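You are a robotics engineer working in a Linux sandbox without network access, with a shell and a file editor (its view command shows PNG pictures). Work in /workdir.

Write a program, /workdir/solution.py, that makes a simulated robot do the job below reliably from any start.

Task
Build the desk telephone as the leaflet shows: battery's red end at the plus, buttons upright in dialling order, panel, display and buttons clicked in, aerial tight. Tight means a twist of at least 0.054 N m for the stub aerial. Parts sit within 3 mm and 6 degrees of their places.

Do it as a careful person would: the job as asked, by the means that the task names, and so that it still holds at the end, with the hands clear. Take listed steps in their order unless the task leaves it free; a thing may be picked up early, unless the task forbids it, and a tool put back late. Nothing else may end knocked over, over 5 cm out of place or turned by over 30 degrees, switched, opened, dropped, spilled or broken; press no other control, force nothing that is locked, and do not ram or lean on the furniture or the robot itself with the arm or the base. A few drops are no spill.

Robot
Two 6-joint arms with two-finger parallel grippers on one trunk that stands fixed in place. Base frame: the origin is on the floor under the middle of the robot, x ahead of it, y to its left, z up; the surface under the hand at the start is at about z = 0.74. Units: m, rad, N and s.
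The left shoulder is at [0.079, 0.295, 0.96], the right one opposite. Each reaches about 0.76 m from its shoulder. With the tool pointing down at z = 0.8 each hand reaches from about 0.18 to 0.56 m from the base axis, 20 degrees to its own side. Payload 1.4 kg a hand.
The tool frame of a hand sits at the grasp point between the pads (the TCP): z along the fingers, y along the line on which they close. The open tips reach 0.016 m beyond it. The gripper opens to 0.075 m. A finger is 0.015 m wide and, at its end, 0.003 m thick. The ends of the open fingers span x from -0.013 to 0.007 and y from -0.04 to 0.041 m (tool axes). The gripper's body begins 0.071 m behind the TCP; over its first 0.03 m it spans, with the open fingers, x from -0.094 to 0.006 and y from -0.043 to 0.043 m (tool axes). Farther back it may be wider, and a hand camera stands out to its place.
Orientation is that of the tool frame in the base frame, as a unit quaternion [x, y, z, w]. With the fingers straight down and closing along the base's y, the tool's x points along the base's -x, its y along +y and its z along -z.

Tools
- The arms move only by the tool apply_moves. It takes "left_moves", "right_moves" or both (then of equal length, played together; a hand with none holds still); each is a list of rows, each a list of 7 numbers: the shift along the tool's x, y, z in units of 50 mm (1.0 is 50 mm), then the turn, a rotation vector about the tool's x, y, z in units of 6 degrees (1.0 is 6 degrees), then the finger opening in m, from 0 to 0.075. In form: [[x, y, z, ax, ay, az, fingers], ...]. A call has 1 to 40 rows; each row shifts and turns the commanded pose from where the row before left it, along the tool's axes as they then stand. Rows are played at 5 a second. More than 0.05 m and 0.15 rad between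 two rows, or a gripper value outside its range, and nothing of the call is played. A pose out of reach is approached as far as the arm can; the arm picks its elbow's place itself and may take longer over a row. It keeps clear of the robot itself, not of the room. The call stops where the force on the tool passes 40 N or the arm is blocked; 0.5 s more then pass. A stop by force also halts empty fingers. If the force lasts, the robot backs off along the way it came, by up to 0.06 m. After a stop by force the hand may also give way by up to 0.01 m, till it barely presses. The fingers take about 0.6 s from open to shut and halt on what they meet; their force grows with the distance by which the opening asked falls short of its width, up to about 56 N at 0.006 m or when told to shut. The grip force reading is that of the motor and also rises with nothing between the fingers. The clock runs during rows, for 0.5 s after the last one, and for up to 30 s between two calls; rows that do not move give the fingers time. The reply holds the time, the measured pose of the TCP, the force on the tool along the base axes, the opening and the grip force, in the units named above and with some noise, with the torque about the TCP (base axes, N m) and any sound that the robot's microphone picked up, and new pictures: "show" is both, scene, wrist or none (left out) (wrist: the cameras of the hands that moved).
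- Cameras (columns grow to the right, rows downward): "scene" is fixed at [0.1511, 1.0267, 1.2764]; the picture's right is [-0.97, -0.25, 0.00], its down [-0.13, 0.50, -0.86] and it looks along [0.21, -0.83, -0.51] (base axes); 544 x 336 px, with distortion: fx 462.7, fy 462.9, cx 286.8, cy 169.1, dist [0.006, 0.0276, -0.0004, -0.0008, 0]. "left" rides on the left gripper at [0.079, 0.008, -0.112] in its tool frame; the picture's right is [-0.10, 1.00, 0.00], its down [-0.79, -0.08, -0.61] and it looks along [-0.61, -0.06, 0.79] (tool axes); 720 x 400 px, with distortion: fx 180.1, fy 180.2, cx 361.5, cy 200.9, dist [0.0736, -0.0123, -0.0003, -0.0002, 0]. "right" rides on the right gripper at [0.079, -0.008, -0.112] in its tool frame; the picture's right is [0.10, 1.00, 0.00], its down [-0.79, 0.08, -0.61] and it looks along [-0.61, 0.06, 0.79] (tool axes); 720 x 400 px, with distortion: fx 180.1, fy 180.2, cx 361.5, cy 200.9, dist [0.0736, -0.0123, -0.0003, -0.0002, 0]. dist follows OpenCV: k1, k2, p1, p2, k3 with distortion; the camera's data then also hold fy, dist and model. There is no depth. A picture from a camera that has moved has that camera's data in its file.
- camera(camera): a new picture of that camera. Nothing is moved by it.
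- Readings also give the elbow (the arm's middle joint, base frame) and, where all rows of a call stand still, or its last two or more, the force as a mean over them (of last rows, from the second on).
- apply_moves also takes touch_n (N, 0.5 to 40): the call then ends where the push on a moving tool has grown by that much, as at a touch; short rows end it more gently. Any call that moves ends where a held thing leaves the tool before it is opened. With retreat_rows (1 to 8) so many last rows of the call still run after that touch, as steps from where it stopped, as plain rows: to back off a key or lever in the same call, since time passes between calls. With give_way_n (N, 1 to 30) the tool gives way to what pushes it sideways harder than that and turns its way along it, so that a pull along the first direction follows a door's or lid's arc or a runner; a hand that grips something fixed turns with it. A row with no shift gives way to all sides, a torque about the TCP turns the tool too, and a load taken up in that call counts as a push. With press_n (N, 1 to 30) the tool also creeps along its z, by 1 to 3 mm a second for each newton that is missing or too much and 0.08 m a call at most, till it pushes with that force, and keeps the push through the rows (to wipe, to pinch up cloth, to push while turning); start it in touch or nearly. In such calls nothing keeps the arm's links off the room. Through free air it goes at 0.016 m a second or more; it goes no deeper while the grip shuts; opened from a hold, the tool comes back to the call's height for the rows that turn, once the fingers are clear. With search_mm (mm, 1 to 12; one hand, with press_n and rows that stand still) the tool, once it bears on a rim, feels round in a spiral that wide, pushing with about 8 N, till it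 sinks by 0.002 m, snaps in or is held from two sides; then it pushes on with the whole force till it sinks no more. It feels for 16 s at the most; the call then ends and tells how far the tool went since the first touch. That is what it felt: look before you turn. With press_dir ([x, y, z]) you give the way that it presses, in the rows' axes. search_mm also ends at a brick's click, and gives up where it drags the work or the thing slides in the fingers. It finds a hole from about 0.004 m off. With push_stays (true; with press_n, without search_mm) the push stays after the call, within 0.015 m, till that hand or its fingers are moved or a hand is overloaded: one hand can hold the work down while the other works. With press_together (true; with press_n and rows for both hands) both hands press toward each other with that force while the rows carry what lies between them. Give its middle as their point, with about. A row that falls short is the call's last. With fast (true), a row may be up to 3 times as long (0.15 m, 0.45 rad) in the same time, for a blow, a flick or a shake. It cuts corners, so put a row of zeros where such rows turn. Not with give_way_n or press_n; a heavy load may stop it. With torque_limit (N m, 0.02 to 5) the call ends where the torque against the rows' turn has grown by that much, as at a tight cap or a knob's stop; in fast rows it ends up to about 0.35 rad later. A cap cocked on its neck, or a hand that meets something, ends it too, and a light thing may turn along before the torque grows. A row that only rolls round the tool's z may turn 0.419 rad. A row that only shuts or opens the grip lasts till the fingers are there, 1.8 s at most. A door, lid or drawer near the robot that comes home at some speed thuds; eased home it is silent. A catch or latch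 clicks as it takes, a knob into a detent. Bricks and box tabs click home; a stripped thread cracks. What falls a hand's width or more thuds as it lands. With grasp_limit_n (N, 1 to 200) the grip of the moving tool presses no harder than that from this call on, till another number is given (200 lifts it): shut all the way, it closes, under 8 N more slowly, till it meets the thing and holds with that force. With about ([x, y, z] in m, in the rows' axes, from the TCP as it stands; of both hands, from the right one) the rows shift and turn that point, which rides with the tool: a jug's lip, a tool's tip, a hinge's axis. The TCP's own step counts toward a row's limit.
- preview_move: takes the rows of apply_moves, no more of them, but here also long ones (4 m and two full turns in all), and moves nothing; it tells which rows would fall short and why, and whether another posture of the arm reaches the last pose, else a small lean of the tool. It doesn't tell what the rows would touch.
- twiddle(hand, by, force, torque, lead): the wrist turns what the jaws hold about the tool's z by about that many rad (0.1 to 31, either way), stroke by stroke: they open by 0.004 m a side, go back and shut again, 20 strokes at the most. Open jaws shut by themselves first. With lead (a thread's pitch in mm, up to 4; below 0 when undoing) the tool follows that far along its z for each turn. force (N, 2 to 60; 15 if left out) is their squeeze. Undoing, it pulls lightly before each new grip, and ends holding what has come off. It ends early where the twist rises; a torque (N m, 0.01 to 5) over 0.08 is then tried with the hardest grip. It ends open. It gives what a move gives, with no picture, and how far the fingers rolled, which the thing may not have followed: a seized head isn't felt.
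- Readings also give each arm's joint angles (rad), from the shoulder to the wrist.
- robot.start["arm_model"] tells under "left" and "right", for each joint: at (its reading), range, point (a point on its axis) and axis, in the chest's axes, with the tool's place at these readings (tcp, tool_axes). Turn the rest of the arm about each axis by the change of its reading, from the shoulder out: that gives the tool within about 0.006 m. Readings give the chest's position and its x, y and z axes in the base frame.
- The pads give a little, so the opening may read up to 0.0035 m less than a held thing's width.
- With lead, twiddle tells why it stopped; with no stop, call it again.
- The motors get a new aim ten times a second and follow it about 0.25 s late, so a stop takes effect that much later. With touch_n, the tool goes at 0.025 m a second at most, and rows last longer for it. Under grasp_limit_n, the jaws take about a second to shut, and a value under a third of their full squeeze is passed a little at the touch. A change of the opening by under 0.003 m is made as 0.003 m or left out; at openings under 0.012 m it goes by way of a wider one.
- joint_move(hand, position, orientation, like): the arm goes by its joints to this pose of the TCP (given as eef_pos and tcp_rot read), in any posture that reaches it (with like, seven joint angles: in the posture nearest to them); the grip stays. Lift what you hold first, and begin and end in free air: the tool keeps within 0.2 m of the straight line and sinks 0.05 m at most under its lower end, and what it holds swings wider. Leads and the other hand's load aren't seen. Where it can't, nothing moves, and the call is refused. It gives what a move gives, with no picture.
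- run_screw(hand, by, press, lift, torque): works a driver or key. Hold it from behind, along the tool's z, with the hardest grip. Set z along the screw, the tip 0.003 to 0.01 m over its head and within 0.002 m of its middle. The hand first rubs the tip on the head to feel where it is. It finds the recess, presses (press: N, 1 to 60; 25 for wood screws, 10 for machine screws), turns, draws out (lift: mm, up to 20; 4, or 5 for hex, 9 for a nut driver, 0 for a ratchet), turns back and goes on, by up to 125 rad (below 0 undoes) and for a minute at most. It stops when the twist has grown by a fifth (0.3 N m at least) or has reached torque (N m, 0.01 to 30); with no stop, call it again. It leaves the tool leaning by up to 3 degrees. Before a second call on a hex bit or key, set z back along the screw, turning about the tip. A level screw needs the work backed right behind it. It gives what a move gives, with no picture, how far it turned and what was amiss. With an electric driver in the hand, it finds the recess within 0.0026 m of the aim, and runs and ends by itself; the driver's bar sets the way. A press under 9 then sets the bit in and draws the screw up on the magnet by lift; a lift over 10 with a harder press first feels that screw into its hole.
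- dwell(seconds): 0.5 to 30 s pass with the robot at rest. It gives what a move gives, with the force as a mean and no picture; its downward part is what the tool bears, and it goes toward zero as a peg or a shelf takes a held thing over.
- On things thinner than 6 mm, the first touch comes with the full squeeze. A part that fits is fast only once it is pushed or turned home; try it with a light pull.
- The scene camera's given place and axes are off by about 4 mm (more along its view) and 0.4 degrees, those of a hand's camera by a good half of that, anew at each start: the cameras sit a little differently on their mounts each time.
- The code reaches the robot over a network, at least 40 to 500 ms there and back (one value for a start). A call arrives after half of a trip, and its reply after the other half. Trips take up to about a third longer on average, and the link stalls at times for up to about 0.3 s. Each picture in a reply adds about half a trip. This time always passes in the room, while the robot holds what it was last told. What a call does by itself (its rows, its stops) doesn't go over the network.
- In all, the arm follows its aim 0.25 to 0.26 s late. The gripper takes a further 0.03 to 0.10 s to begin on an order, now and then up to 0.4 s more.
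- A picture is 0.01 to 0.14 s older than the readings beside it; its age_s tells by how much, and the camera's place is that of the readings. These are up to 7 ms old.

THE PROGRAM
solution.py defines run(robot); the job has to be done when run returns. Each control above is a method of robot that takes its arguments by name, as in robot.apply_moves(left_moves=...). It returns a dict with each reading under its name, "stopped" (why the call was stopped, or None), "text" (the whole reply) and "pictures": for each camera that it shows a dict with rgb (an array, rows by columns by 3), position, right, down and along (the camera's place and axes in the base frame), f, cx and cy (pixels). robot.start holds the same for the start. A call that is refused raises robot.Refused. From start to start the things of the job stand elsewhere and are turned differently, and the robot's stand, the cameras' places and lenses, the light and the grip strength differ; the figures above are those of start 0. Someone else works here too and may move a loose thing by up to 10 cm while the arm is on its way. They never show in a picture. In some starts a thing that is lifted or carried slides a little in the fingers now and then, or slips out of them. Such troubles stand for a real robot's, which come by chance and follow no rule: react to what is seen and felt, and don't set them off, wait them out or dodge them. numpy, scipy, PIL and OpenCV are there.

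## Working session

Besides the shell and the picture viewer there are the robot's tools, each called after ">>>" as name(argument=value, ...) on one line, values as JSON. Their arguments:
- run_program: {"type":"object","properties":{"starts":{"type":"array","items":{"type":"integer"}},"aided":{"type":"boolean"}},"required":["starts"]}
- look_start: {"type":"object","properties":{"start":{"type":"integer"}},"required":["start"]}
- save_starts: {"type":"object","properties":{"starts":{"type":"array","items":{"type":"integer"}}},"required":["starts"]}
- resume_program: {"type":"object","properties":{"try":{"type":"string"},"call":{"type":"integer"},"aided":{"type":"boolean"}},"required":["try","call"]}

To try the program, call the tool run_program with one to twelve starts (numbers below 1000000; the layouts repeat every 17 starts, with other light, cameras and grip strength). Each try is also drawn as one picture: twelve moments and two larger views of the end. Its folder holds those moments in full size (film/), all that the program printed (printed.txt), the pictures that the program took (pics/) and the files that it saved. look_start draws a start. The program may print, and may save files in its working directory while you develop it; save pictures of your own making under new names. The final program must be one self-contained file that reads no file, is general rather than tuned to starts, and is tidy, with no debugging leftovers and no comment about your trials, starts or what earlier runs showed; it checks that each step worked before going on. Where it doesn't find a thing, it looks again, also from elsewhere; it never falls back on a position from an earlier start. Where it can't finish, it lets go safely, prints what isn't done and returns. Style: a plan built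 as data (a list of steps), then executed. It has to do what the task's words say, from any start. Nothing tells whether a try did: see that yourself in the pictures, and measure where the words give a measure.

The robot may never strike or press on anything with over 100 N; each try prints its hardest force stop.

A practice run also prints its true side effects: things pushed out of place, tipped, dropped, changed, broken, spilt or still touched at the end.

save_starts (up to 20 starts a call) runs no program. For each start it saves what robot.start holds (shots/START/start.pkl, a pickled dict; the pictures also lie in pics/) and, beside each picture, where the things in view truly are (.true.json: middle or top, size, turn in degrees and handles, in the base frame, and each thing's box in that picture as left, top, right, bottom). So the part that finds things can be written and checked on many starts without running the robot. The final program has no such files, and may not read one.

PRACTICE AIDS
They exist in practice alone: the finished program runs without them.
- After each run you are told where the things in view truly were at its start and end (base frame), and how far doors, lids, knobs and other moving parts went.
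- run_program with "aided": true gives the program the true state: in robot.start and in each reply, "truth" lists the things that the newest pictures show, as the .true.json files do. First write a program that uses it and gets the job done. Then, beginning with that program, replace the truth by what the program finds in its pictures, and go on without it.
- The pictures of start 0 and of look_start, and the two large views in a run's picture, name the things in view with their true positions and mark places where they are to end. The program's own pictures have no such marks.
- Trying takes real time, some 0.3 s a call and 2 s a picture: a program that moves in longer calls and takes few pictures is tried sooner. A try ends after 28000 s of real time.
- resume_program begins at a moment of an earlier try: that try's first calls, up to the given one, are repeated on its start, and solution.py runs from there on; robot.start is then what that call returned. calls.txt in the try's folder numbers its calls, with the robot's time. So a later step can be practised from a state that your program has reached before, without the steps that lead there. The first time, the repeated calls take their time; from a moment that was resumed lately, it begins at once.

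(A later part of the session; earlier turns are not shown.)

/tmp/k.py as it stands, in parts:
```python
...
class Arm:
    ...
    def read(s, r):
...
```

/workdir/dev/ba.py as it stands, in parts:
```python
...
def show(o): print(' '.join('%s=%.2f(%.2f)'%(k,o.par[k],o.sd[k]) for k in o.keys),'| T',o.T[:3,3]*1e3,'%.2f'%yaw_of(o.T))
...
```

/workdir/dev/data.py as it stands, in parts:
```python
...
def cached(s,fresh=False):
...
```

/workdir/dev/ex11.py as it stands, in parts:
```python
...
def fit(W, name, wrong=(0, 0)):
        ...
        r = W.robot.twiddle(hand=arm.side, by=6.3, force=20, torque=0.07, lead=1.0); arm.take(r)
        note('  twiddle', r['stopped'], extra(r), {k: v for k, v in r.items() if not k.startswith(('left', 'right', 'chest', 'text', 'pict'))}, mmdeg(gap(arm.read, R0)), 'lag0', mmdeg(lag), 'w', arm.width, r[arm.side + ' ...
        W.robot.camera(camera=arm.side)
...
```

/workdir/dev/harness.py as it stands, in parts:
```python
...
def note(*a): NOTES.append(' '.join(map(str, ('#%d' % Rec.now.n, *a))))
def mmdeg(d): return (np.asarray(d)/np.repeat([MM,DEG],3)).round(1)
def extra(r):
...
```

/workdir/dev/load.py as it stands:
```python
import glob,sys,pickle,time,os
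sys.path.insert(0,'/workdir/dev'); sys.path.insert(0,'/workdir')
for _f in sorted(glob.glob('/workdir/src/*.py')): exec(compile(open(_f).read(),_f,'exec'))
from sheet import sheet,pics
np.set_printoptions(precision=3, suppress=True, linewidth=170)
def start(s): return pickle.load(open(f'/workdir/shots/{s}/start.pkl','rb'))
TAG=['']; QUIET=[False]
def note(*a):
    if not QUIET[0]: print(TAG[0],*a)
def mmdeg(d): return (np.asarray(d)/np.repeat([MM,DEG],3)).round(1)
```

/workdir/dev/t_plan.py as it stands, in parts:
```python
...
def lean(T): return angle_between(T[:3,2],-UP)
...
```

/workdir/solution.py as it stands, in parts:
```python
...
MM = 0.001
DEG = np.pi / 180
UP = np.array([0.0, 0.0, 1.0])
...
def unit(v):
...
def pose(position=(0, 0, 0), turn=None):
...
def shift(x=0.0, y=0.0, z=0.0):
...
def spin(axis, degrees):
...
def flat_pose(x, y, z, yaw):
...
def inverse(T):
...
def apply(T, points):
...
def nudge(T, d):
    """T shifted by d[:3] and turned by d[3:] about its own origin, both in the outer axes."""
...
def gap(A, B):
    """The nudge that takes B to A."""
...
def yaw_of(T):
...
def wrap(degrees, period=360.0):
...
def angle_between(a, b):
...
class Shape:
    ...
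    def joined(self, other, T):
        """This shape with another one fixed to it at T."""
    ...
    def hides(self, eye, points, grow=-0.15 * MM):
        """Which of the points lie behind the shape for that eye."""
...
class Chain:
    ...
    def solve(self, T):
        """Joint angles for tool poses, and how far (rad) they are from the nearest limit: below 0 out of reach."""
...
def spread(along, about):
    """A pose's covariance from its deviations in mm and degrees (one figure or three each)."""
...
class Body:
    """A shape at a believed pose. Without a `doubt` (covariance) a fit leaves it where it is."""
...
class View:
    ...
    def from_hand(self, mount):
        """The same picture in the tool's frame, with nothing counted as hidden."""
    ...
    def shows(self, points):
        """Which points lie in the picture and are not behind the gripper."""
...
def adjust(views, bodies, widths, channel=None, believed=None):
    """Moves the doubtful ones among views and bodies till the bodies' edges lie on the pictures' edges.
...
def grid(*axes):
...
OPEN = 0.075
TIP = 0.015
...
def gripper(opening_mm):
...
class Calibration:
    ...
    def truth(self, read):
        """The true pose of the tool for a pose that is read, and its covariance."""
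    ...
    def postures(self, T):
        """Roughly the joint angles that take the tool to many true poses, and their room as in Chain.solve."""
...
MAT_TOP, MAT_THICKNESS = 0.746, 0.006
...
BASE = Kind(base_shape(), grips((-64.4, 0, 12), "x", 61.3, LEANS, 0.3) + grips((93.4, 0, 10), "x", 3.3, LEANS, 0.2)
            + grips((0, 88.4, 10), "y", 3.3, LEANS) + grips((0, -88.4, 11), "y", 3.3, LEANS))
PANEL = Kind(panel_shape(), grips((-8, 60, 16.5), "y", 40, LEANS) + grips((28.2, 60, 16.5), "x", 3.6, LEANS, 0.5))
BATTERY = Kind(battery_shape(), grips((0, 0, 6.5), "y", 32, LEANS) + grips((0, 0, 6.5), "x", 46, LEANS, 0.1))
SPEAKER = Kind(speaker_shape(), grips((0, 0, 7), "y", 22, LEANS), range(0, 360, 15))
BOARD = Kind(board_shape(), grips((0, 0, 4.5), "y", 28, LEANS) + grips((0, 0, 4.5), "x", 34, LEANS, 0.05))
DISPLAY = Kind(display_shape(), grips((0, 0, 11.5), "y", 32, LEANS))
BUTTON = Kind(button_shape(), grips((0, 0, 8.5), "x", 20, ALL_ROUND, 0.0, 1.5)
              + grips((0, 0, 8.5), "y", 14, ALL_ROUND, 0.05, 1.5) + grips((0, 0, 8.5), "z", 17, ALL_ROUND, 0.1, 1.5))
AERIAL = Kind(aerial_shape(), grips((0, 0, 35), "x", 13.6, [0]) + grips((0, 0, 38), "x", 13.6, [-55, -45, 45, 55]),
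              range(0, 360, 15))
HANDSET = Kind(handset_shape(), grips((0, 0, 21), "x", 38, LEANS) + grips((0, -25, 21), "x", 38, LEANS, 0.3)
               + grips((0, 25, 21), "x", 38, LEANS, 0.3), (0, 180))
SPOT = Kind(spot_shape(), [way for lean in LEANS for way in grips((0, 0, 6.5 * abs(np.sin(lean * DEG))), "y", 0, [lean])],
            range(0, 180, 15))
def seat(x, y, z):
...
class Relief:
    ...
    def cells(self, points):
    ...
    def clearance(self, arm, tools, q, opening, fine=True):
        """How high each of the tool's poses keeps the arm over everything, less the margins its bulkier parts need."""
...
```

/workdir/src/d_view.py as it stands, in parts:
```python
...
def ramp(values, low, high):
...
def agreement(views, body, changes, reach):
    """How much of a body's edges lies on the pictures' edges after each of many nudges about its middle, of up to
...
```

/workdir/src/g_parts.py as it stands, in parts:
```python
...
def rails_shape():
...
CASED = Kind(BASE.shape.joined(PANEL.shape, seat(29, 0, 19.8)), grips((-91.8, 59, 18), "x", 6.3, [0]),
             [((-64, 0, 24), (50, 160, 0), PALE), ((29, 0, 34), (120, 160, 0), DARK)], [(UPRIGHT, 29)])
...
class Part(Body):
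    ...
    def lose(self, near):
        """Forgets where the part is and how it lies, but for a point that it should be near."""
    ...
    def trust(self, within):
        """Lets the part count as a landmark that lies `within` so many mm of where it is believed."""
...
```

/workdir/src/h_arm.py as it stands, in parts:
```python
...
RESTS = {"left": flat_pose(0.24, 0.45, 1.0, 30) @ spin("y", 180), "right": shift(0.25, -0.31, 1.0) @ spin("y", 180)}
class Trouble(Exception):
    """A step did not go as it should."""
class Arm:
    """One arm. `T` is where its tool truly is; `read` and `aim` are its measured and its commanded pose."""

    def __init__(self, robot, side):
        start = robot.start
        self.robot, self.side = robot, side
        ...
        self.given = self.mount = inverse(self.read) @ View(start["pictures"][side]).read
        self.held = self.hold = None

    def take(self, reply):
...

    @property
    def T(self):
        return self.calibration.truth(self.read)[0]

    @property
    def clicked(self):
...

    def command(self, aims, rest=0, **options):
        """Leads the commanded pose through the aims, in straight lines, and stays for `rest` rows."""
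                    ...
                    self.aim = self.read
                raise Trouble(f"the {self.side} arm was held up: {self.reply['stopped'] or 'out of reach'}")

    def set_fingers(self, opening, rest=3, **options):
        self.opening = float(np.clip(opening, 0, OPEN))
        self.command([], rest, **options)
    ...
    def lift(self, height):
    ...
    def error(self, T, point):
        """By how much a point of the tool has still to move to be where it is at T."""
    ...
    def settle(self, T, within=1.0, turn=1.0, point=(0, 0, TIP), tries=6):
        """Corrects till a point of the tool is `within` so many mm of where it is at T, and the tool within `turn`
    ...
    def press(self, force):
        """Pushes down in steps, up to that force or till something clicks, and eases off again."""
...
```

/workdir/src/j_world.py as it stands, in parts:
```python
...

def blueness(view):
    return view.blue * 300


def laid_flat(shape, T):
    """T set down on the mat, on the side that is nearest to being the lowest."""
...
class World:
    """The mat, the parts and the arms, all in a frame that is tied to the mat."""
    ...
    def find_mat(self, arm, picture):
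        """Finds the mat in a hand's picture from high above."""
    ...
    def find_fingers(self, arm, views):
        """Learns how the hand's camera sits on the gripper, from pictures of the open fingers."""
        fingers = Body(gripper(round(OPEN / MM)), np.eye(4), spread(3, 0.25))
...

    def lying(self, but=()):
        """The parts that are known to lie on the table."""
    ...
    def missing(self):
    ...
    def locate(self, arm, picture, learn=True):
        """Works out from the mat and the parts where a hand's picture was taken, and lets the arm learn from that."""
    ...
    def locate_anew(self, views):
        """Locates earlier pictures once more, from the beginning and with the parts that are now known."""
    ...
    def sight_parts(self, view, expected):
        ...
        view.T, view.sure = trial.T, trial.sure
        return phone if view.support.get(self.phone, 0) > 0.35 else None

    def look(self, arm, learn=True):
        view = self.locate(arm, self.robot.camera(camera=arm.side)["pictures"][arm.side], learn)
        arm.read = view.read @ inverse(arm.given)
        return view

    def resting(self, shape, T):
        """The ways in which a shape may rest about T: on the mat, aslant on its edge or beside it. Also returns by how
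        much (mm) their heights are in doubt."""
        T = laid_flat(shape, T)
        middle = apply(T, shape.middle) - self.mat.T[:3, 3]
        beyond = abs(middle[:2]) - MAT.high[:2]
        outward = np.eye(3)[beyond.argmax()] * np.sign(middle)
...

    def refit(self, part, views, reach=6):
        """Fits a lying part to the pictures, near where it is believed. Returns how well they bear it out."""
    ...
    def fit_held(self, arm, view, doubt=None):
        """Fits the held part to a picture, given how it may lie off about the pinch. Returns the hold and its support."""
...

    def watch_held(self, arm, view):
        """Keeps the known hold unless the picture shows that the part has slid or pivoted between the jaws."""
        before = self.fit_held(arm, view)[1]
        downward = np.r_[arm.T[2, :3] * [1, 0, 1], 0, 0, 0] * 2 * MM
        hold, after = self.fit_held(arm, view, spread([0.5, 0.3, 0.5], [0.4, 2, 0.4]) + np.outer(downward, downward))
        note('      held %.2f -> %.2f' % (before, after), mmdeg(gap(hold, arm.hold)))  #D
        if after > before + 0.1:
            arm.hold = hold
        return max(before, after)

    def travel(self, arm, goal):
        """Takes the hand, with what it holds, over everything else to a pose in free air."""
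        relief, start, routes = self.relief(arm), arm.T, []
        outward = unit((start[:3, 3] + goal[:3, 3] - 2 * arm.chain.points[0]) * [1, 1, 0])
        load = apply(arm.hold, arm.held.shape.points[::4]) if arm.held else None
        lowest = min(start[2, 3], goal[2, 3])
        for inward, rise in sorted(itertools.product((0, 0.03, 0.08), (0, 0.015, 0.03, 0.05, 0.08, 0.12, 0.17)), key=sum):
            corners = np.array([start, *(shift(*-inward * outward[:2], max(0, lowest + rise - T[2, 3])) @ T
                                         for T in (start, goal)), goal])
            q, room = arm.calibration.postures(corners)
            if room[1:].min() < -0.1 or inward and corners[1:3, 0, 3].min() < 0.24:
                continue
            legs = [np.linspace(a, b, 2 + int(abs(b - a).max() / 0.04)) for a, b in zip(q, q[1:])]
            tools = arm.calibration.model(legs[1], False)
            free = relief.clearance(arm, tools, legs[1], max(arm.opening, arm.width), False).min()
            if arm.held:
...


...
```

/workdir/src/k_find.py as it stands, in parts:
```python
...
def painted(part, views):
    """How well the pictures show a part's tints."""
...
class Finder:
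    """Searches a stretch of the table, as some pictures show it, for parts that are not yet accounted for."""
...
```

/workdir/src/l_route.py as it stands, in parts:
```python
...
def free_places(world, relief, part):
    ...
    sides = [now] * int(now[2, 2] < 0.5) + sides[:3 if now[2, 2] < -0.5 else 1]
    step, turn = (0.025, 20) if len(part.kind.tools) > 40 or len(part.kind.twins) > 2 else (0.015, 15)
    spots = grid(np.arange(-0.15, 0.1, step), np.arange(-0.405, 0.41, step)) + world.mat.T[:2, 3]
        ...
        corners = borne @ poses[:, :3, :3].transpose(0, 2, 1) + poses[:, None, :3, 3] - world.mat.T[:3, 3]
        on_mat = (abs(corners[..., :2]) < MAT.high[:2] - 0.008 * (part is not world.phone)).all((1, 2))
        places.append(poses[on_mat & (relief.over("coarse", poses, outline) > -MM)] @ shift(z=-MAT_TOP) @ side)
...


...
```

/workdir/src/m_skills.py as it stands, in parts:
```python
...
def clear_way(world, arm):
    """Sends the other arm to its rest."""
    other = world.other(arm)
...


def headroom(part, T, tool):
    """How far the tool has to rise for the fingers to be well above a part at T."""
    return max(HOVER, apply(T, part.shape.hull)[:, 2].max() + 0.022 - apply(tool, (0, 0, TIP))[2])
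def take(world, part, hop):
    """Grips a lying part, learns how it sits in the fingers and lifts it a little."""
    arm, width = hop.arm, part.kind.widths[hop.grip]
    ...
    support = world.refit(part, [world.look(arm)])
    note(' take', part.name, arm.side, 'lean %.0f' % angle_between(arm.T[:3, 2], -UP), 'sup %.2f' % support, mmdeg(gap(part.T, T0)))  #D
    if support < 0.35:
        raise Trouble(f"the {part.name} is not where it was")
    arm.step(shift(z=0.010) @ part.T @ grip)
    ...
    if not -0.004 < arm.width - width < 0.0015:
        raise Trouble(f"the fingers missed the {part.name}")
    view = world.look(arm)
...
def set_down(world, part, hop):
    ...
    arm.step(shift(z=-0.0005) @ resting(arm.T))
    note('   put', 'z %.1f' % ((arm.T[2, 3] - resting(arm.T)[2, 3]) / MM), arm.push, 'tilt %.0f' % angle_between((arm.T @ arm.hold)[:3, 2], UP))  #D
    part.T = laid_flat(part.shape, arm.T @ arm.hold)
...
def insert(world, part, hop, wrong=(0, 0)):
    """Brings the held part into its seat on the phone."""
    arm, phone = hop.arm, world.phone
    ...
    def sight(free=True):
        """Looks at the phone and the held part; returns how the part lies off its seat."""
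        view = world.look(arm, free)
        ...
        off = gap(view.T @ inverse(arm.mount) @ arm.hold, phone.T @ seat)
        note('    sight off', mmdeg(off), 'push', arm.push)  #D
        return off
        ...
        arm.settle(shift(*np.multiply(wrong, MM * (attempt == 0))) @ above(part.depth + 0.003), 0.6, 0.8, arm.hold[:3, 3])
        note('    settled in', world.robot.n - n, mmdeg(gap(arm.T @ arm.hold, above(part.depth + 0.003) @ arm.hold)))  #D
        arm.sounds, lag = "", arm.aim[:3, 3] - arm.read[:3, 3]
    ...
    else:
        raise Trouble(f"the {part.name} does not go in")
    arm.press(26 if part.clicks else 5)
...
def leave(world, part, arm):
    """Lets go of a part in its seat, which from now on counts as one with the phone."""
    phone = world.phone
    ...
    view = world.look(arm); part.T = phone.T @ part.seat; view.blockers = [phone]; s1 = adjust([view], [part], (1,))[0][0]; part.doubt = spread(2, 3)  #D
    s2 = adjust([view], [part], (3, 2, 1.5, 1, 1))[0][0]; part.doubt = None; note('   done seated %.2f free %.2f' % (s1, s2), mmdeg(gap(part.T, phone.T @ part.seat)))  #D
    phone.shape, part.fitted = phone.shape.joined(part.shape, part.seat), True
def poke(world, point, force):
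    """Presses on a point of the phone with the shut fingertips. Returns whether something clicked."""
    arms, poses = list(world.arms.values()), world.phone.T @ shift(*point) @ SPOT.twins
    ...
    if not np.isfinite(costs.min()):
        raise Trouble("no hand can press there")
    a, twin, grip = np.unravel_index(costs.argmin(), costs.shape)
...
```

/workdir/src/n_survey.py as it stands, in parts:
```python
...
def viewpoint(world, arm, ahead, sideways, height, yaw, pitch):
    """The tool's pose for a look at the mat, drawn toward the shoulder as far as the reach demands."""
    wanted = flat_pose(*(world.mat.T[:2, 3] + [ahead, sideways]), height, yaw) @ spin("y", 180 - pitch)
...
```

```bash
cd /workdir; python - <<'E'
p='src/l_route.py'; s=open(p).read()
s=s.replace("(0.025, 20) if len(part.kind.tools) > 40 or len(part.kind.twins) > 2 else (0.015, 15)","(0.025, 20) if part.kind in (BUTTON, AERIAL, SPEAKER) else (0.015, 15)")
s=s.replace("MAT.high[:2] - 0.008 * (part is not world.phone)).all","MAT.high[:2] + (0.006 if part is world.phone else -0.008)).all")
open(p,'w').write(s)

p='src/j_world.py'; s=open(p).read()
a=s.index('    def look(self'); b=s.index('    def resting(')
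s=s[:a]+'''    def look(self, arm, learn=True):
        """Takes and locates a picture, reads the buttons in it and notes which parts it does not bear out."""
        view = self.locate(arm, self.robot.camera(camera=arm.side)["pictures"][arm.side], learn)
        arm.read = view.read @ inverse(arm.given)
        for part, support in view.support.items():
            part.misses = 0 if support > BORNE_OUT else part.misses + 1
            if part.kind is BUTTON and support > BORNE_OUT and part.margins[1] < 3 * CERTAIN:
                read_button(view, part)
        return view

'''+s[b:]
s=s.replace('''def blueness(view):''','''BORNE_OUT = 0.38  # the share of a thing's edges that a picture shows at the least where the thing truly is


def blueness(view):''')
s=s.replace("view.support.get(self.phone, 0) > 0.35","view.support.get(self.phone, 0) > BORNE_OUT")
a=s.index('    def watch_held('); b=s.index('    def travel(')
s=s[:a]+'''    def watch_held(self, arm, view):
        """Keeps the known hold unless the picture shows that the part has slid or pivoted between the jaws."""
        before = self.fit_held(arm, view)[1]
        downward = np.r_[arm.T[2, :3] * [1, 0, 1], 0, 0, 0] * 2 * MM
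        hold, after = self.fit_held(arm, view, spread([0.5, 0.3, 0.5], [0.4, 2, 0.4]) + np.outer(downward, downward))
        note('      held %.2f -> %.2f' % (before, after), mmdeg(gap(hold, arm.hold)))  #D
        if after < 0.75 * arm.clearness:
            known, own = arm.hold, view.from_hand(arm.mount)
            own.blockers = [Body(gripper(round(arm.width / MM)), np.eye(4))]
            slides, options = grid(range(-10, 11), [0], range(-6, 13), [0], [0], [0]) * MM, []
            for pitch in range(-30, 31, 5):
                body = Body(arm.held.shape, shift(z=TIP / 2) @ spin("y", pitch) @ shift(z=-TIP / 2) @ known)
                scores, amount = agreement([own], body, slides, 12)
                options.append((scores.max() / amount, nudge(body.T, slides[scores.argmax()])))
            for _, arm.hold in sorted(options, key=lambda option: -option[0])[:3]:
                other, support = self.fit_held(arm, view, spread([1.5, 0.3, 1.5], [0.4, 3, 0.4]))
                hold, after = (other, support) if support > after + 0.1 else (hold, after)
            arm.hold = known
            note('      wide %.2f' % after, mmdeg(gap(hold, arm.hold)))  #D
        if after > before + 0.1:
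            arm.hold = hold
        if max(before, after) < min(0.3, 0.5 * arm.clearness):
            raise Trouble(f"the {arm.held.name} is no longer seen in the fingers")

'''+s[b:]
open(p,'w').write(s)

p='src/h_arm.py'; s=open(p).read()
s=s.replace("        self.held = self.hold = None\n","        self.held = self.hold = self.grip = self.clearness = None\n")
s=s.replace('''    """One arm. `T` is where its tool truly is; `read` and `aim` are its measured and its commanded pose."""''',
'''    """One arm. `T` is where its tool truly is; `read` and `aim` are its measured and its commanded pose.

    The part that is `held` by its `grip` lies at `hold` in the tool's frame, where pictures show it with `clearness`.
    """''')
s=s.replace('''    def command(self''','''    @property
    def holding(self):
        return self.held is not None and self.width > self.held.kind.widths[self.grip] - 0.006

    def command(self''')
s=s.replace('''                raise Trouble(f"the {self.side} arm was held up: {self.reply['stopped'] or 'out of reach'}")
''','''                raise Trouble(f"the {self.side} arm was held up: {self.reply['stopped'] or 'out of reach'}")
            if self.held and not self.holding:
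                raise Trouble(f"the {self.held.name} has left the fingers")
''')
open(p,'w').write(s)
E
git init -q . 2>/dev/null; printf 'runs\nshots\npics\nstart0\n__pycache__\n' > .gitignore; git add -A >/dev/null 2>&1; git -c user.name=x -c user.email=x@x commit -qm wip; git mv src/m_skills.py src/n_skills.py; git mv src/n_survey.py src/m_look.py
cat > src/m_look.py <<'E'


# ---------------------------------------------------------------- looking round, and looking for what has gone astray

# For the right hand, and mirrored for the left: from the mat's middle ahead and sideways (m), height, yaw, pitch
SURVEY = [(-0.06, -0.26, 0.89, 0, -10), (0.0, -0.34, 0.86, -60, 0), (0.03, -0.30, 0.85, 10, 20),
          (-0.03, -0.29, 0.85, 85, -10), (-0.09, -0.16, 0.85, -60, -15), (0.02, -0.12, 0.85, 25, 10),
          (-0.06, -0.06, 0.86, 75, -5)]
OUTLOOKS = np.array([spin("z", yaw) @ spin("y", 180 - pitch) for yaw in range(0, 360, 30) for pitch in (0, 25, 45)])
LARGE_TO_SMALL = BASE, CASED, PANEL, HANDSET, BOARD, DISPLAY, BATTERY, SPEAKER, AERIAL, BUTTON


def clear_way(world, arm):
    """Sends the other arm to its rest."""
    other = world.other(arm)
    if np.linalg.norm(other.T[:3, 3] - RESTS[other.side][:3, 3]) > 0.04:
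        world.travel(other, RESTS[other.side])


def viewpoint(world, arm, ahead, sideways, height, yaw, pitch):
    """The tool's pose for a look at the mat, drawn toward the shoulder as far as the reach demands."""
    wanted = flat_pose(*(world.mat.T[:2, 3] + [ahead, sideways]), height, yaw) @ spin("y", 180 - pitch)
    homeward = np.r_[0.33, arm.chain.points[0, 1], height] - wanted[:3, 3]
    poses = np.array([shift(*share * homeward) @ wanted for share in np.linspace(0, 1, 21)])
    q, room = arm.calibration.postures(poses)
    free = world.relief(arm).clearance(arm, poses, q, OPEN, False)
    return poses[np.argmax((room > 0.1) & (free > 0.02))]


def look_round(world, arm):
    """Pictures of an arm's half of the mat from several viewpoints, with the fingers open."""
    clear_way(world, arm)
    arm.opening, mirror, views = OPEN, -1 if arm.side == "left" else 1, []
    for ahead, sideways, height, yaw, pitch in SURVEY:
        world.travel(arm, viewpoint(world, arm, ahead, sideways * mirror, height, yaw * mirror, pitch))
        views.append(world.look(arm))
    return views


def sharpness(arm, relief, cameras, points, normals):
    """How many pixels a millimetre of each spot's surface takes up for each pose of a hand's camera (0 if hidden)."""
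    sights = cameras[:, None, :3, 3] - points
    local = -sights @ cameras[:, :3, :3]
    depth = np.maximum(local[..., 2], 0.01)
    inside = (abs(local[..., 0]) < 1.45 * depth) & (abs(local[..., 1]) < 0.85 * depth)
    sharp = inside * np.maximum((unit(sights) * normals).sum(-1) - 0.2, 0) / 0.8 * 0.18 / depth
    index = np.nonzero(sharp > 0.3)
    hidden = gripper(round(OPEN / MM)).hides(arm.mount[:3, 3], apply(arm.mount, local[index]), 0.008)
    for way in (0.004, 0.012, 0.02, 0.03, 0.045) if relief else ():
        passed = (points + 0.004 * normals)[index[1]] + way * unit(sights[index])
        hidden |= passed[:, 2] - 0.003 * (1 - normals[index[1], 2]) < relief.maps["fine"][relief.cells(passed)]
    sharp[index] *= ~hidden
    return sharp * (sharp > 0.3)


def look_at(world, points, normals=UP, weights=1.0, before=(), enough=1.0):
    """A picture that shows spots well, the first of them for sure, and not from where those `before` were taken.

    Sharper than `enough` pixels a millimetre they need not be. Returns None if no hand can take one.
    """
    normals, choices = np.broadcast_to(normals, points.shape), []
    steps = np.arange(-4, 5) * 0.03
    eyes = grid(steps, steps, MAT_TOP + np.array([0.06, 0.08, 0.11, 0.145, 0.18, 0.23])) + points[0] * [1, 1, 0]
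    novelty = np.prod([np.ones(len(eyes))] + [ramp(np.linalg.norm(eyes - view.T[:3, 3], axis=1), 0.01, 0.07)
                                               for view in before], axis=0)
    for arm in world.arms.values():
        relief = world.relief(arm)
        cameras = np.tile(OUTLOOKS @ arm.mount, (len(eyes), 1, 1, 1))
        cameras[..., :3, 3] = eyes[:, None]
        cameras = cameras.reshape(-1, 4, 4)
        sharp = np.minimum(sharpness(arm, relief if normals[0, 2] < 0.5 else None, cameras, points, normals), enough)
        scores = (sharp ** 2 * weights).sum(1) * (sharp[:, 0] > 0.55 * min(1.0, enough)) * novelty.repeat(len(OUTLOOKS))
        tools = cameras[scores > 0] @ inverse(arm.mount)
        near = arm.chain.solve(tools)[1] > -0.1
        tools, scores = tools[near], scores[scores > 0][near]
        scores *= 1 - 0.3 * np.linalg.norm(tools[:, :3, 3] - arm.T[:3, 3], axis=1) - 0.1 * (1 + tools[:, 2, 2])
        for index in np.array_split(np.argsort(-scores), len(scores) // 600 + 1) if len(scores) else ():
            q, room = arm.calibration.postures(tools[index])
            fit = index[(room > 0.08) & (relief.clearance(arm, tools[index], q, OPEN, False) > 0.012)]
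            if len(fit):
                choices.append((scores[fit[0]], arm, tools[fit[0]]))
                break
    if not choices:
        return None
    _, arm, tool = max(choices, key=lambda choice: choice[0])
    clear_way(world, arm)
    arm.opening = OPEN
    world.travel(arm, tool)
    return world.look(arm)


def find_missing(world, finder):
    for kind in LARGE_TO_SMALL:
        parts = [part for part in world.missing() if part.kind is kind]
        if parts:
            finder.find(parts)


def search(world, views, middle=None, span=1.0):
    """Looks for the missing parts in some pictures, and in further ones of the likeliest places."""
    for closer in range(4):
        finder = Finder(world, views, middle, span)
        find_missing(world, finder)
        if not world.missing() or closer == 3:
            return
        for place, *_ in finder.candidates(world.missing()[0].kind, 1 + closer)[-2:]:
            view = look_at(world, np.r_[place, MAT_TOP + 0.01][None], before=views)
            views = views + [view] * bool(view)


def seek(world):
    """Finds the parts that have gone astray: round where they last were, and else all over the table."""
    for part in world.missing():
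        if part.T is None and part.last_seen is not None:
            print(f"Looking for the {part.name}.")
            spots = np.r_[[(0, 0, 0)], grid(*[(-0.09, -0.03, 0.03, 0.09)] * 2, [0])] + [*part.last_seen[:2], MAT_TOP]
            views, weights = [], np.ones(len(spots))
            for _ in range(3):
                view = look_at(world, spots, weights=weights, before=views, enough=0.8)
                if view:
                    views.append(view)
                    weights *= np.where(view.shows(spots) & ~view.hidden(spots), 0.4, 1)
            if views:
                search(world, views, part.last_seen, 0.13)
    if world.missing():
        search(world, [view for arm in world.arms.values() for view in look_round(world, arm)])
    if world.missing():
        raise Trouble("can't find the " + ", the ".join(part.name for part in world.missing()))


def account(world):
    """Makes sure of the parts that the latest pictures have not borne out."""
    for _ in range(6):
        for part in world.lying():
            if part.misses:
                near = part.middle
                view = look_at(world, near[None], enough=1.1 if part.shape.radius < 0.05 else 0.8)
                support = world.refit(part, [view]) * painted(part, [view]) ** 0.5 if view else 0.0
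                note(' check', part.name, '%.2f' % support, (part.middle - near) / MM)  #D
                part.misses = 0
                if support < 0.45:
                    part.lose(near)
        if not world.missing():
            return
        seek(world)


def study(world, name):
    """Reads the loose buttons till it is clear which one has that name and which way it lies, as far as they show."""
    views = collections.defaultdict(list)
    while True:
        name_buttons(world)
        doubtful = [part for part in world.lying() if part.kind is BUTTON and part.margins[1] < CERTAIN]
        if world.parts[name] not in doubtful:
            return
        faces = [(part, part.T @ flip) for part in doubtful for flip in FLIPS[:1 if part.margins[0] > CERTAIN else 3:2]]
        faces = [(part, T) for part, T in faces if T[2, 2] > -0.5]
        waiting = [(part, T) for part, T in faces if len(views[part, tuple(T[:3, 2].round())]) < 2]
        if not waiting:
            return
        part, top = max(waiting, key=lambda face: (face[0].name == name, face[0].margins[0]))
        tried, tops = views[part, tuple(top[:3, 2].round())], np.array([top] + [T for _, T in faces])
        view = look_at(world, tops[:, :3, 3] + 0.017 * tops[:, :3, 2], tops[:, :3, 2], np.r_[3, np.ones(len(faces))],
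                       tried, 1.4)
        note(' study', part.name, np.round(part.margins), len(doubtful), 'seen' if view else 'no view')  #D
        tried += [view] if view else [None, None]


def survey(world):
    """Finds the mat and every part on it, and learns how the arms and their cameras truly sit."""
    world.find_mat(world.arms["left"], world.robot.start["pictures"]["left"])
    views = []
    for arm in world.arms.values():
        views += look_round(world, arm)
        world.find_fingers(arm, views[-len(SURVEY):])
    find_missing(world, Finder(world, views))
    for part in world.lying():
        part.trust(5)
    views = world.locate_anew(views)
    for part in world.parts.values():
        part.lose(None)
    search(world, views)
    seek(world)
    board = world.parts["board"]
    if abs(wrap(yaw_of(board.T) + 90)) > 90:
        board.T = board.T @ spin("z", 180)
    world.fixtures = [Body(rails_shape(), board.T)] if board.raised else []
    for view in views:
        view.blockers = world.lying()
        for part in view.blockers:
            if part.kind is BUTTON:
                read_button(view, part)
E
cat > src/n_skills.py <<'E'


# ---------------------------------------------------------------- taking, setting down and fitting

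def headroom(part, T, tool):
    """How far the tool has to rise for the fingers to be well above a part at T."""
    return max(HOVER, apply(T, part.shape.hull)[:, 2].max() + 0.022 - apply(tool, (0, 0, TIP))[2])


def reach_for(world, arm, part, grip, spare):
    """Brings the open fingers round a lying part, with the tool at `grip` in the part's frame."""
    clear_way(world, arm)
    arm.opening = min(OPEN, spare)
    world.travel(arm, shift(z=headroom(part, part.T, part.T @ grip)) @ part.T @ grip)
    before = part.T
    support = world.refit(part, [world.look(arm)])
    note(' take', part.name, arm.side, 'lean %.0f' % angle_between(arm.T[:3, 2], -UP), 'sup %.2f' % support, mmdeg(gap(part.T, before)))  #D
    if support < 0.45:
        part.T, part.misses = before, 1
        raise Trouble(f"the {part.name} is not where it was")
    arm.step(shift(z=0.010) @ part.T @ grip)
    arm.settle(part.T @ grip, 1.2, 1.2)
    part.misses = 1


def take(world, part, hop):
    """Grips a lying part, learns how it sits in the fingers and lifts it a little."""
    arm, width = hop.arm, part.kind.widths[hop.grip]
    grip = inverse(part.T) @ hop.start @ part.kind.tools[hop.grip]
    reach_for(world, arm, part, grip, width + (0.03 if part.kind is AERIAL and part.T[2, 2] > 0.9 else 0.012))
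    e = mmdeg(gap(arm.T, part.T @ grip))  #D
    arm.set_fingers(0, 4)
    if not -0.004 < arm.width - width < 0.0015:
        raise Trouble(f"the fingers missed the {part.name}")
    view = world.look(arm)
    off = gap(inverse(arm.T) @ part.T @ grip, np.eye(4)) * [1, 0, 1, 0, 1, 0]
    arm.held, arm.grip, arm.hold = part, hop.grip, nudge(np.eye(4), off) @ inverse(grip)
    level = np.r_[np.cross(arm.T[2, :3], [0, 1, 0]), 0, 0, 0] * 1.5 * MM
    H = arm.hold  #D
    upright = np.r_[arm.T[2, :3], 0, 0, 0] * np.sqrt(arm.calibration.truth(arm.read)[1][2, 2])
    arm.hold, arm.clearness = world.fit_held(arm, view,
                                             spread(0.3, 0.4) + np.outer(level, level) + np.outer(upright, upright))
    note('   grip', e, 'w %.1f' % (arm.width / MM), 'sup %.2f' % arm.clearness, mmdeg(gap(arm.hold, H)), 'sz %.2f' % (arm.calibration.truth(arm.read)[1][2, 2] ** .5 / MM))  #D
    arm.lift(0.025)


def let_go(arm, spare):
    part, arm.held = arm.held, None
    arm.set_fingers(arm.width + spare)
    arm.lift(headroom(part, arm.T @ arm.hold, arm.T))


def set_down(world, arm, tool):
    """Sets the held part down on the mat, with the tool about at that pose, and sees how it has come to lie."""
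    part = arm.held

    def resting(T):
        return shift(z=MAT_TOP - apply(T @ arm.hold, part.shape.hull)[:, 2].min()) @ T

    world.travel(arm, shift(z=0.02) @ resting(tool))
    world.watch_held(arm, world.look(arm))
    arm.step(shift(z=0.004) @ resting(tool))
    arm.step(shift(z=-0.0005) @ resting(arm.T))
    note('   put', 'z %.1f' % ((arm.T[2, 3] - resting(arm.T)[2, 3]) / MM), arm.push, 'tilt %.0f' % angle_between((arm.T @ arm.hold)[:3, 2], UP))  #D
    part.T, part.raised, part.misses = laid_flat(part.shape, arm.T @ arm.hold), 0.0, 1
    part.trust(4)
    let_go(arm, 0.03 if part.kind is AERIAL else 0.012)
    if part.T[2, 2] > 0.5:
        best = part.evidence.max(1, keepdims=True)
        part.evidence, part.margins = np.maximum(part.evidence, best - CERTAIN / 2), (0, 0)
    view, before = world.look(arm), part.T
    support = world.refit(part, [view])
    part.misses = int(support < 0.5)
    note('   lies %.2f' % support, mmdeg(gap(part.T, before)))  #D


def turn_in_place(world, part):
    """Pinches a long part askew where no hand can take it squarely, and turns it to point at that hand's shoulder."""
    arms, kind, middle = list(world.arms.values()), part.kind, part.middle

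    def about(degrees):
        return shift(*middle) @ spin("z", degrees) @ shift(*-middle)

    skews = np.repeat([-45, -35, -25, -15, 15, 25, 35, 45], len(kind.twins))
    poses = np.array([about(skew) for skew in skews]) @ part.T @ np.tile(kind.twins, (8, 1, 1))
    costs = np.array([effort(world, arm, world.relief(arm, but=[part]), kind, poses, 0.04) for arm in arms])
    costs += abs(skews[:, None]) / 100
    if not np.isfinite(costs.min()):
        raise Trouble(f"no hand can get at the {part.name}")
    a, k, grip = np.unravel_index(costs.argmin(), costs.shape)
    arm, outward = arms[a], middle - arms[a].chain.points[0]
    reach_for(world, arm, part, inverse(part.T) @ poses[k] @ kind.tools[grip], kind.widths[grip] + 0.04)
    arm.set_fingers(0, 5)
    turn = wrap(np.degrees(np.arctan2(outward[1], outward[0])) - yaw_of(arm.T), 180) + 0.2 * skews[k]
    note('   turn', skews[k], turn, arm.width, kind.widths[grip])  #D
    part.lose(middle)
    start = arm.T
    for share in (0.3, 0.6, 0.9, 1):
        arm.step(shift(z=0.004 * (share < 1)) @ about(share * turn) @ start, rest=1)
    arm.set_fingers(arm.width + 0.02)
    arm.lift(0.05)


def insert(world, part, hop):
    """Brings the held part into its seat on the phone."""
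    arm, phone = hop.arm, world.phone
    place = inverse(phone.T) @ hop.end

    def above(height):
        return shift(z=height) @ phone.T @ place @ inverse(arm.hold)

    def sight(free=True):
        """Looks at the phone and the held part; returns how the part lies off its seat."""
        view = world.look(arm, free)
        world.watch_held(arm, view)
        if free and phone.misses:
            raise Trouble("the base is not where it was")
        off = gap(view.T @ inverse(arm.mount) @ arm.hold, phone.T @ place)
        note('    sight off', mmdeg(off), 'push', arm.push)  #D
        return off

    world.travel(arm, above(part.depth + 0.016))
    sight()
    for attempt in range(5):
        arm.step(above(part.depth + 0.005), 0.008 * (attempt > 0))
        sight()
        n = world.robot.n  #D
        arm.settle(above(part.depth + 0.003), 0.6, 0.8, arm.hold[:3, 3])
        note('    settled in', world.robot.n - n, mmdeg(gap(arm.T @ arm.hold, above(part.depth + 0.003) @ arm.hold)))  #D
        arm.sounds = ""
        arm.step(shift(z=arm.error(above(part.depth - 0.0055), arm.hold[:3, 3])[2]) @ arm.T)
        note('    kin', mmdeg(gap(arm.T @ arm.hold, above(0) @ arm.hold)), extra(arm.reply))  #D
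        off = sight(False)
        if part.kind is AERIAL and np.hypot(*off[:2]) < 0.002:
            return
        if off[2] < part.depth - 0.002 and np.hypot(*off[:2]) < 0.0025 or arm.clicked:
            arm.press(26 if part.clicks else 5)
            if arm.clicked:
                return
            off = sight(False)
            if off[2] < 0.002 and np.hypot(*off[:2]) < 0.0025 and np.hypot(*off[3:5]) < 4 * DEG:
                return
        arm.lift(max(0.012, part.depth + 0.006 - off[2]))
    raise Trouble(f"the {part.name} does not go in")


def screw_on(world, arm):
    """Turns the held aerial down on its stud till it is tight."""
    arm.press(3)
    for _ in range(5):
        lag, R0 = gap(arm.aim, arm.read), arm.read
        arm.take(world.robot.twiddle(hand=arm.side, by=12.5, force=25, torque=0.075, lead=1.0))
        note('  twiddle', arm.reply['stopped'], extra(arm.reply), {k: v for k, v in arm.reply.items() if not k.startswith(('left', 'right', 'chest', 'text', 'pict', 'truth'))}, mmdeg(gap(arm.read, R0)), 'lag0', mmdeg(lag), 'w', arm.width, arm.reply[arm.side + '_wrist_torque'], arm.reply[arm.side + '_force'])  #D
        world.robot.camera(camera=arm.side)  #D
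        arm.aim = nudge(arm.read, lag)


def leave(world, part, arm):
    """Lets go of a part in its seat, which from now on counts as one with the phone."""
    phone = world.phone
    part.T = phone.T @ part.seat
    let_go(arm, 0.007)
    part.fitted = True
    view = world.look(arm); part.T = phone.T @ part.seat; view.blockers = [phone]; s1 = adjust([view], [part], (1,))[0][0]; part.doubt = spread(2, 3)  #D
    s2 = adjust([view], [part], (3, 2, 1.5, 1, 1))[0][0]; part.doubt = None; note('   done', part.name, 'seated %.2f free %.2f' % (s1, s2), mmdeg(gap(part.T, phone.T @ part.seat)), arm.sounds)  #D
    phone.shape = phone.shape.joined(part.shape, part.seat)
    if part.kind is PANEL:
        phone.kind = CASED


def poke(world, point, force):
    """Presses on a point of the phone with the shut fingertips. Returns whether something clicked."""
    arms, poses = list(world.arms.values()), world.phone.T @ shift(*point) @ SPOT.twins
    costs = np.array([effort(world, arm, world.relief(arm), SPOT, poses, 0.0, True) for arm in arms])
    if not np.isfinite(costs.min()):
        raise Trouble("no hand can press there")
    a, twin, grip = np.unravel_index(costs.argmin(), costs.shape)
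    arm, touch = arms[a], inverse(world.phone.T) @ poses[twin] @ SPOT.tools[grip]
    clear_way(world, arm)
    arm.opening = 0.0
    world.travel(arm, shift(z=HOVER) @ world.phone.T @ touch)
    world.look(arm)
    arm.settle(shift(z=0.006) @ world.phone.T @ touch, 1.5, 3)
    arm.sounds = ""
    arm.step(shift(z=-0.006) @ arm.T)
    arm.press(force)
    arm.lift(HOVER)
    return arm.clicked


def recover(world):
    """Frees the hands after trouble: what they still hold is set down, and what they have lost counts as astray."""
    for arm in world.arms.values():
        part = arm.held
        if part:
            near, part.T = apply(arm.T @ arm.hold, part.shape.middle), arm.T @ arm.hold
            if arm.holding:
                arm.lift(0.025)
                relief = world.relief(arm)
                places = free_places(world, world.relief(None), part)
                costs, grips = toppling(part.kind, effort(world, arm, relief, part.kind, places, 0.012))
                k = np.argmin(costs[:, arm.grip] + np.linalg.norm(places[:, :2, 3] - near[:2], axis=1))
                set_down(world, arm, places[k] @ part.kind.tools[grips[k, arm.grip]])
                continue
            arm.held = None
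            part.lose(near)
        if arm.T[2, 3] < MAT_TOP + 0.1:
            arm.set_fingers(max(arm.opening, arm.width + 0.008))
            arm.lift(0.04)
E
cat > src/o_plan.py <<'E'


# ---------------------------------------------------------------- the job

def place_base(world):
    """Sets the base where the hands get at all its seats."""
    base, goal = world.phone, bench_place(world)
    for _ in range(4 * (goal is not None)):
        hop = first_hop(world, base, goal, False)
        take(world, base, hop)
        set_down(world, hop.arm, hop.end @ base.kind.tools[hop.grip if hop.release is None else hop.release])
        account(world)
        if hop.release is None:
            return


def fit(world, name):
    """Brings a part into its seat, by way of as many fresh grips as that takes."""
    for _ in range(8):
        account(world)
        if world.parts[name].kind is BUTTON:
            study(world, name)
        part = world.parts[name]
        try:
            hop = first_hop(world, part, world.phone.T @ part.seat)
        except Stuck:
            turn_in_place(world, part)
            continue
        note('hop', name, '%.2f' % hop.cost, hop.release, np.round(part.margins))  #D
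        take(world, part, hop)
        if hop.release is not None:
            set_down(world, hop.arm, hop.end @ part.kind.tools[hop.release])
            continue
        insert(world, part, hop)
        if part.kind is AERIAL:
            screw_on(world, hop.arm)
        return leave(world, part, hop.arm)
    raise Trouble(f"the {name} does not come to lie as it is needed")


def withdraw(world):
    for arm in world.arms.values():
        world.travel(arm, RESTS[arm.side])


Step = collections.namedtuple("Step", "title action arguments", defaults=[()])
PLAN = [Step("find the parts", survey), Step("set the base in place", place_base),
        *(Step(f"fit the {name}", fit, (name,)) for name in ("speaker", "battery", "board", "panel", "display")),
        *(Step(f"fit button {key}", fit, ("button " + key,)) for key in ["call", *"123456789*0#"]),
        Step("screw on the aerial", fit, ("aerial",)), Step("lay the handset in its cradle", fit, ("handset",)),
        Step("take the hands clear", withdraw)]


def carry_out(world, step):
    """Tries a step a few times, freeing the hands in between. Returns whether it is done."""
    for attempt in range(6):
        try:
            if attempt:
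                recover(world)
            step.action(world, *step.arguments)
            return True
        except (Trouble, world.robot.Refused) as trouble:
            print(f"Trouble on the way to {step.title}: {trouble}.")
            note('TROUBLE', step.title, trouble)  #D
    return False


def run(robot):
    world = World(robot)
    for done, step in enumerate(PLAN):
        if not carry_out(world, step):
            print("Not done:", "; ".join(step.title for step in PLAN[done:]))
            return
    print("The telephone is built.")
E
cat > dev/mk.sh <<'E'
#!/bin/bash
# mk.sh [dev files]: development build;  mk.sh final: the clean one
cd /workdir
if [ "$1" = final ]; then cat src/*.py | grep -v '#D$' > solution.py
else cat src/*.py > solution.py; printf '\n\nmain = run\n' >> solution.py; cat "$@" dev/harness.py >> solution.py; fi
python -m py_compile solution.py
E
sed -i 's/^def note(\*a\): NOTES.append(.*/def note(*a): NOTES.append(" ".join(map(str, ("#%d" % Rec.now.n, *a))))/' dev/harness.py
dev/mk.sh </dev/null; grep -n "^def run\|^main" solution.py; python -m pyflakes solution.py 2>/dev/null | head
```

```text
2385:def run(robot):
2394:main = run
2412:def run(robot):bash: git: command not found
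bash: git: command not found
bash: git: command not found
sed: -e expression #1, char 107: Unmatched ) or \)
```

```bash
cd /workdir; rm -f .gitignore; mkdir -p old; mv src/m_skills.py src/n_survey.py old/; dev/mk.sh; wc -l solution.py; df -h /workdir | tail -1; du -sh runs; cat > dev/save.sh <<'E'
#!/bin/bash
cd /workdir; mkdir -p old; tar czf old/src_$(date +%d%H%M).tgz src dev/*.py dev/*.sh
E
chmod +x dev/save.sh; dev/save.sh
export OMP_NUM_THREADS=1 OPENBLAS_NUM_THREADS=1; cd dev; cat > t_look.py <<'E'
from t_plan import *
W,vs,truth=cached(int(sys.argv[1])); W.robot=None
def travel(arm,T): print('   travel',arm.side,T[:3,3].round(3),'lean %.0f'%lean(T)); arm.goal=T
def look(arm):
    v=copy.copy(vs[0]); v.T=arm.goal@arm.mount; print('   cam',v.T[:3,3].round(3)); return v
W.travel=travel; W.look=look; clear_way=lambda *a:0
import load; load.__dict__['clear_way']=clear_way
for v in vs[:14]:
    for p in W.lying():
        if p.kind is BUTTON: read_button(v,p)
QUIET[0]=False
t=time.time(); study(W,'button call'); study(W,'button 1'); print(time.time()-t)
t=time.time(); p=W.parts['handset']; look_at(W,p.middle[None],enough=.8); print(p.middle,time.time()-t)
E
python t_look.py 20 2>&1 | tail -30
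```

```text
2257 solution.py
/dev/vda        252G  2.9G   79G   4% /
1008M	runs
   cam [ 0.313 -0.226  0.826]
  study button 8 [0. 0.] 8 seen
   travel left [ 0.351 -0.064  0.784] lean 45
   cam [0.358 0.074 0.806]
  study button * [0. 0.] 8 seen
   travel left [ 0.441 -0.064  0.804] lean 45
   cam [0.448 0.074 0.826]
  study button * [0. 0.] 8 seen
   travel right [ 0.429 -0.084  0.806] lean 45
   cam [ 0.294 -0.092  0.826]
  study button * [0. 0.] 8 seen
   travel right [ 0.467 -0.047  0.806] lean 45
   cam [ 0.354 -0.122  0.826]
  study button * [0. 0.] 8 seen
   travel left [ 0.473 -0.114  0.804] lean 45
   cam [0.48  0.024 0.826]
  study button # [0. 0.] 8 seen
   travel left [ 0.503 -0.084  0.834] lean 45
   cam [0.51  0.054 0.856]
  study button # [0. 0.] 8 seen
   travel right [ 0.56  -0.037  0.806] lean 45
   cam [ 0.568 -0.173  0.826]
  study button # [0. 0.] 8 seen
   travel right [ 0.644 -0.194  0.806] lean 45
   cam [ 0.508 -0.203  0.826]
  study button # [0. 0.] 8 seen
5.354738235473633
   travel left [0.548 0.348 0.813] lean 0
   cam [0.513 0.422 0.926]
[0.633 0.482 0.764] 0.09603452682495117
```

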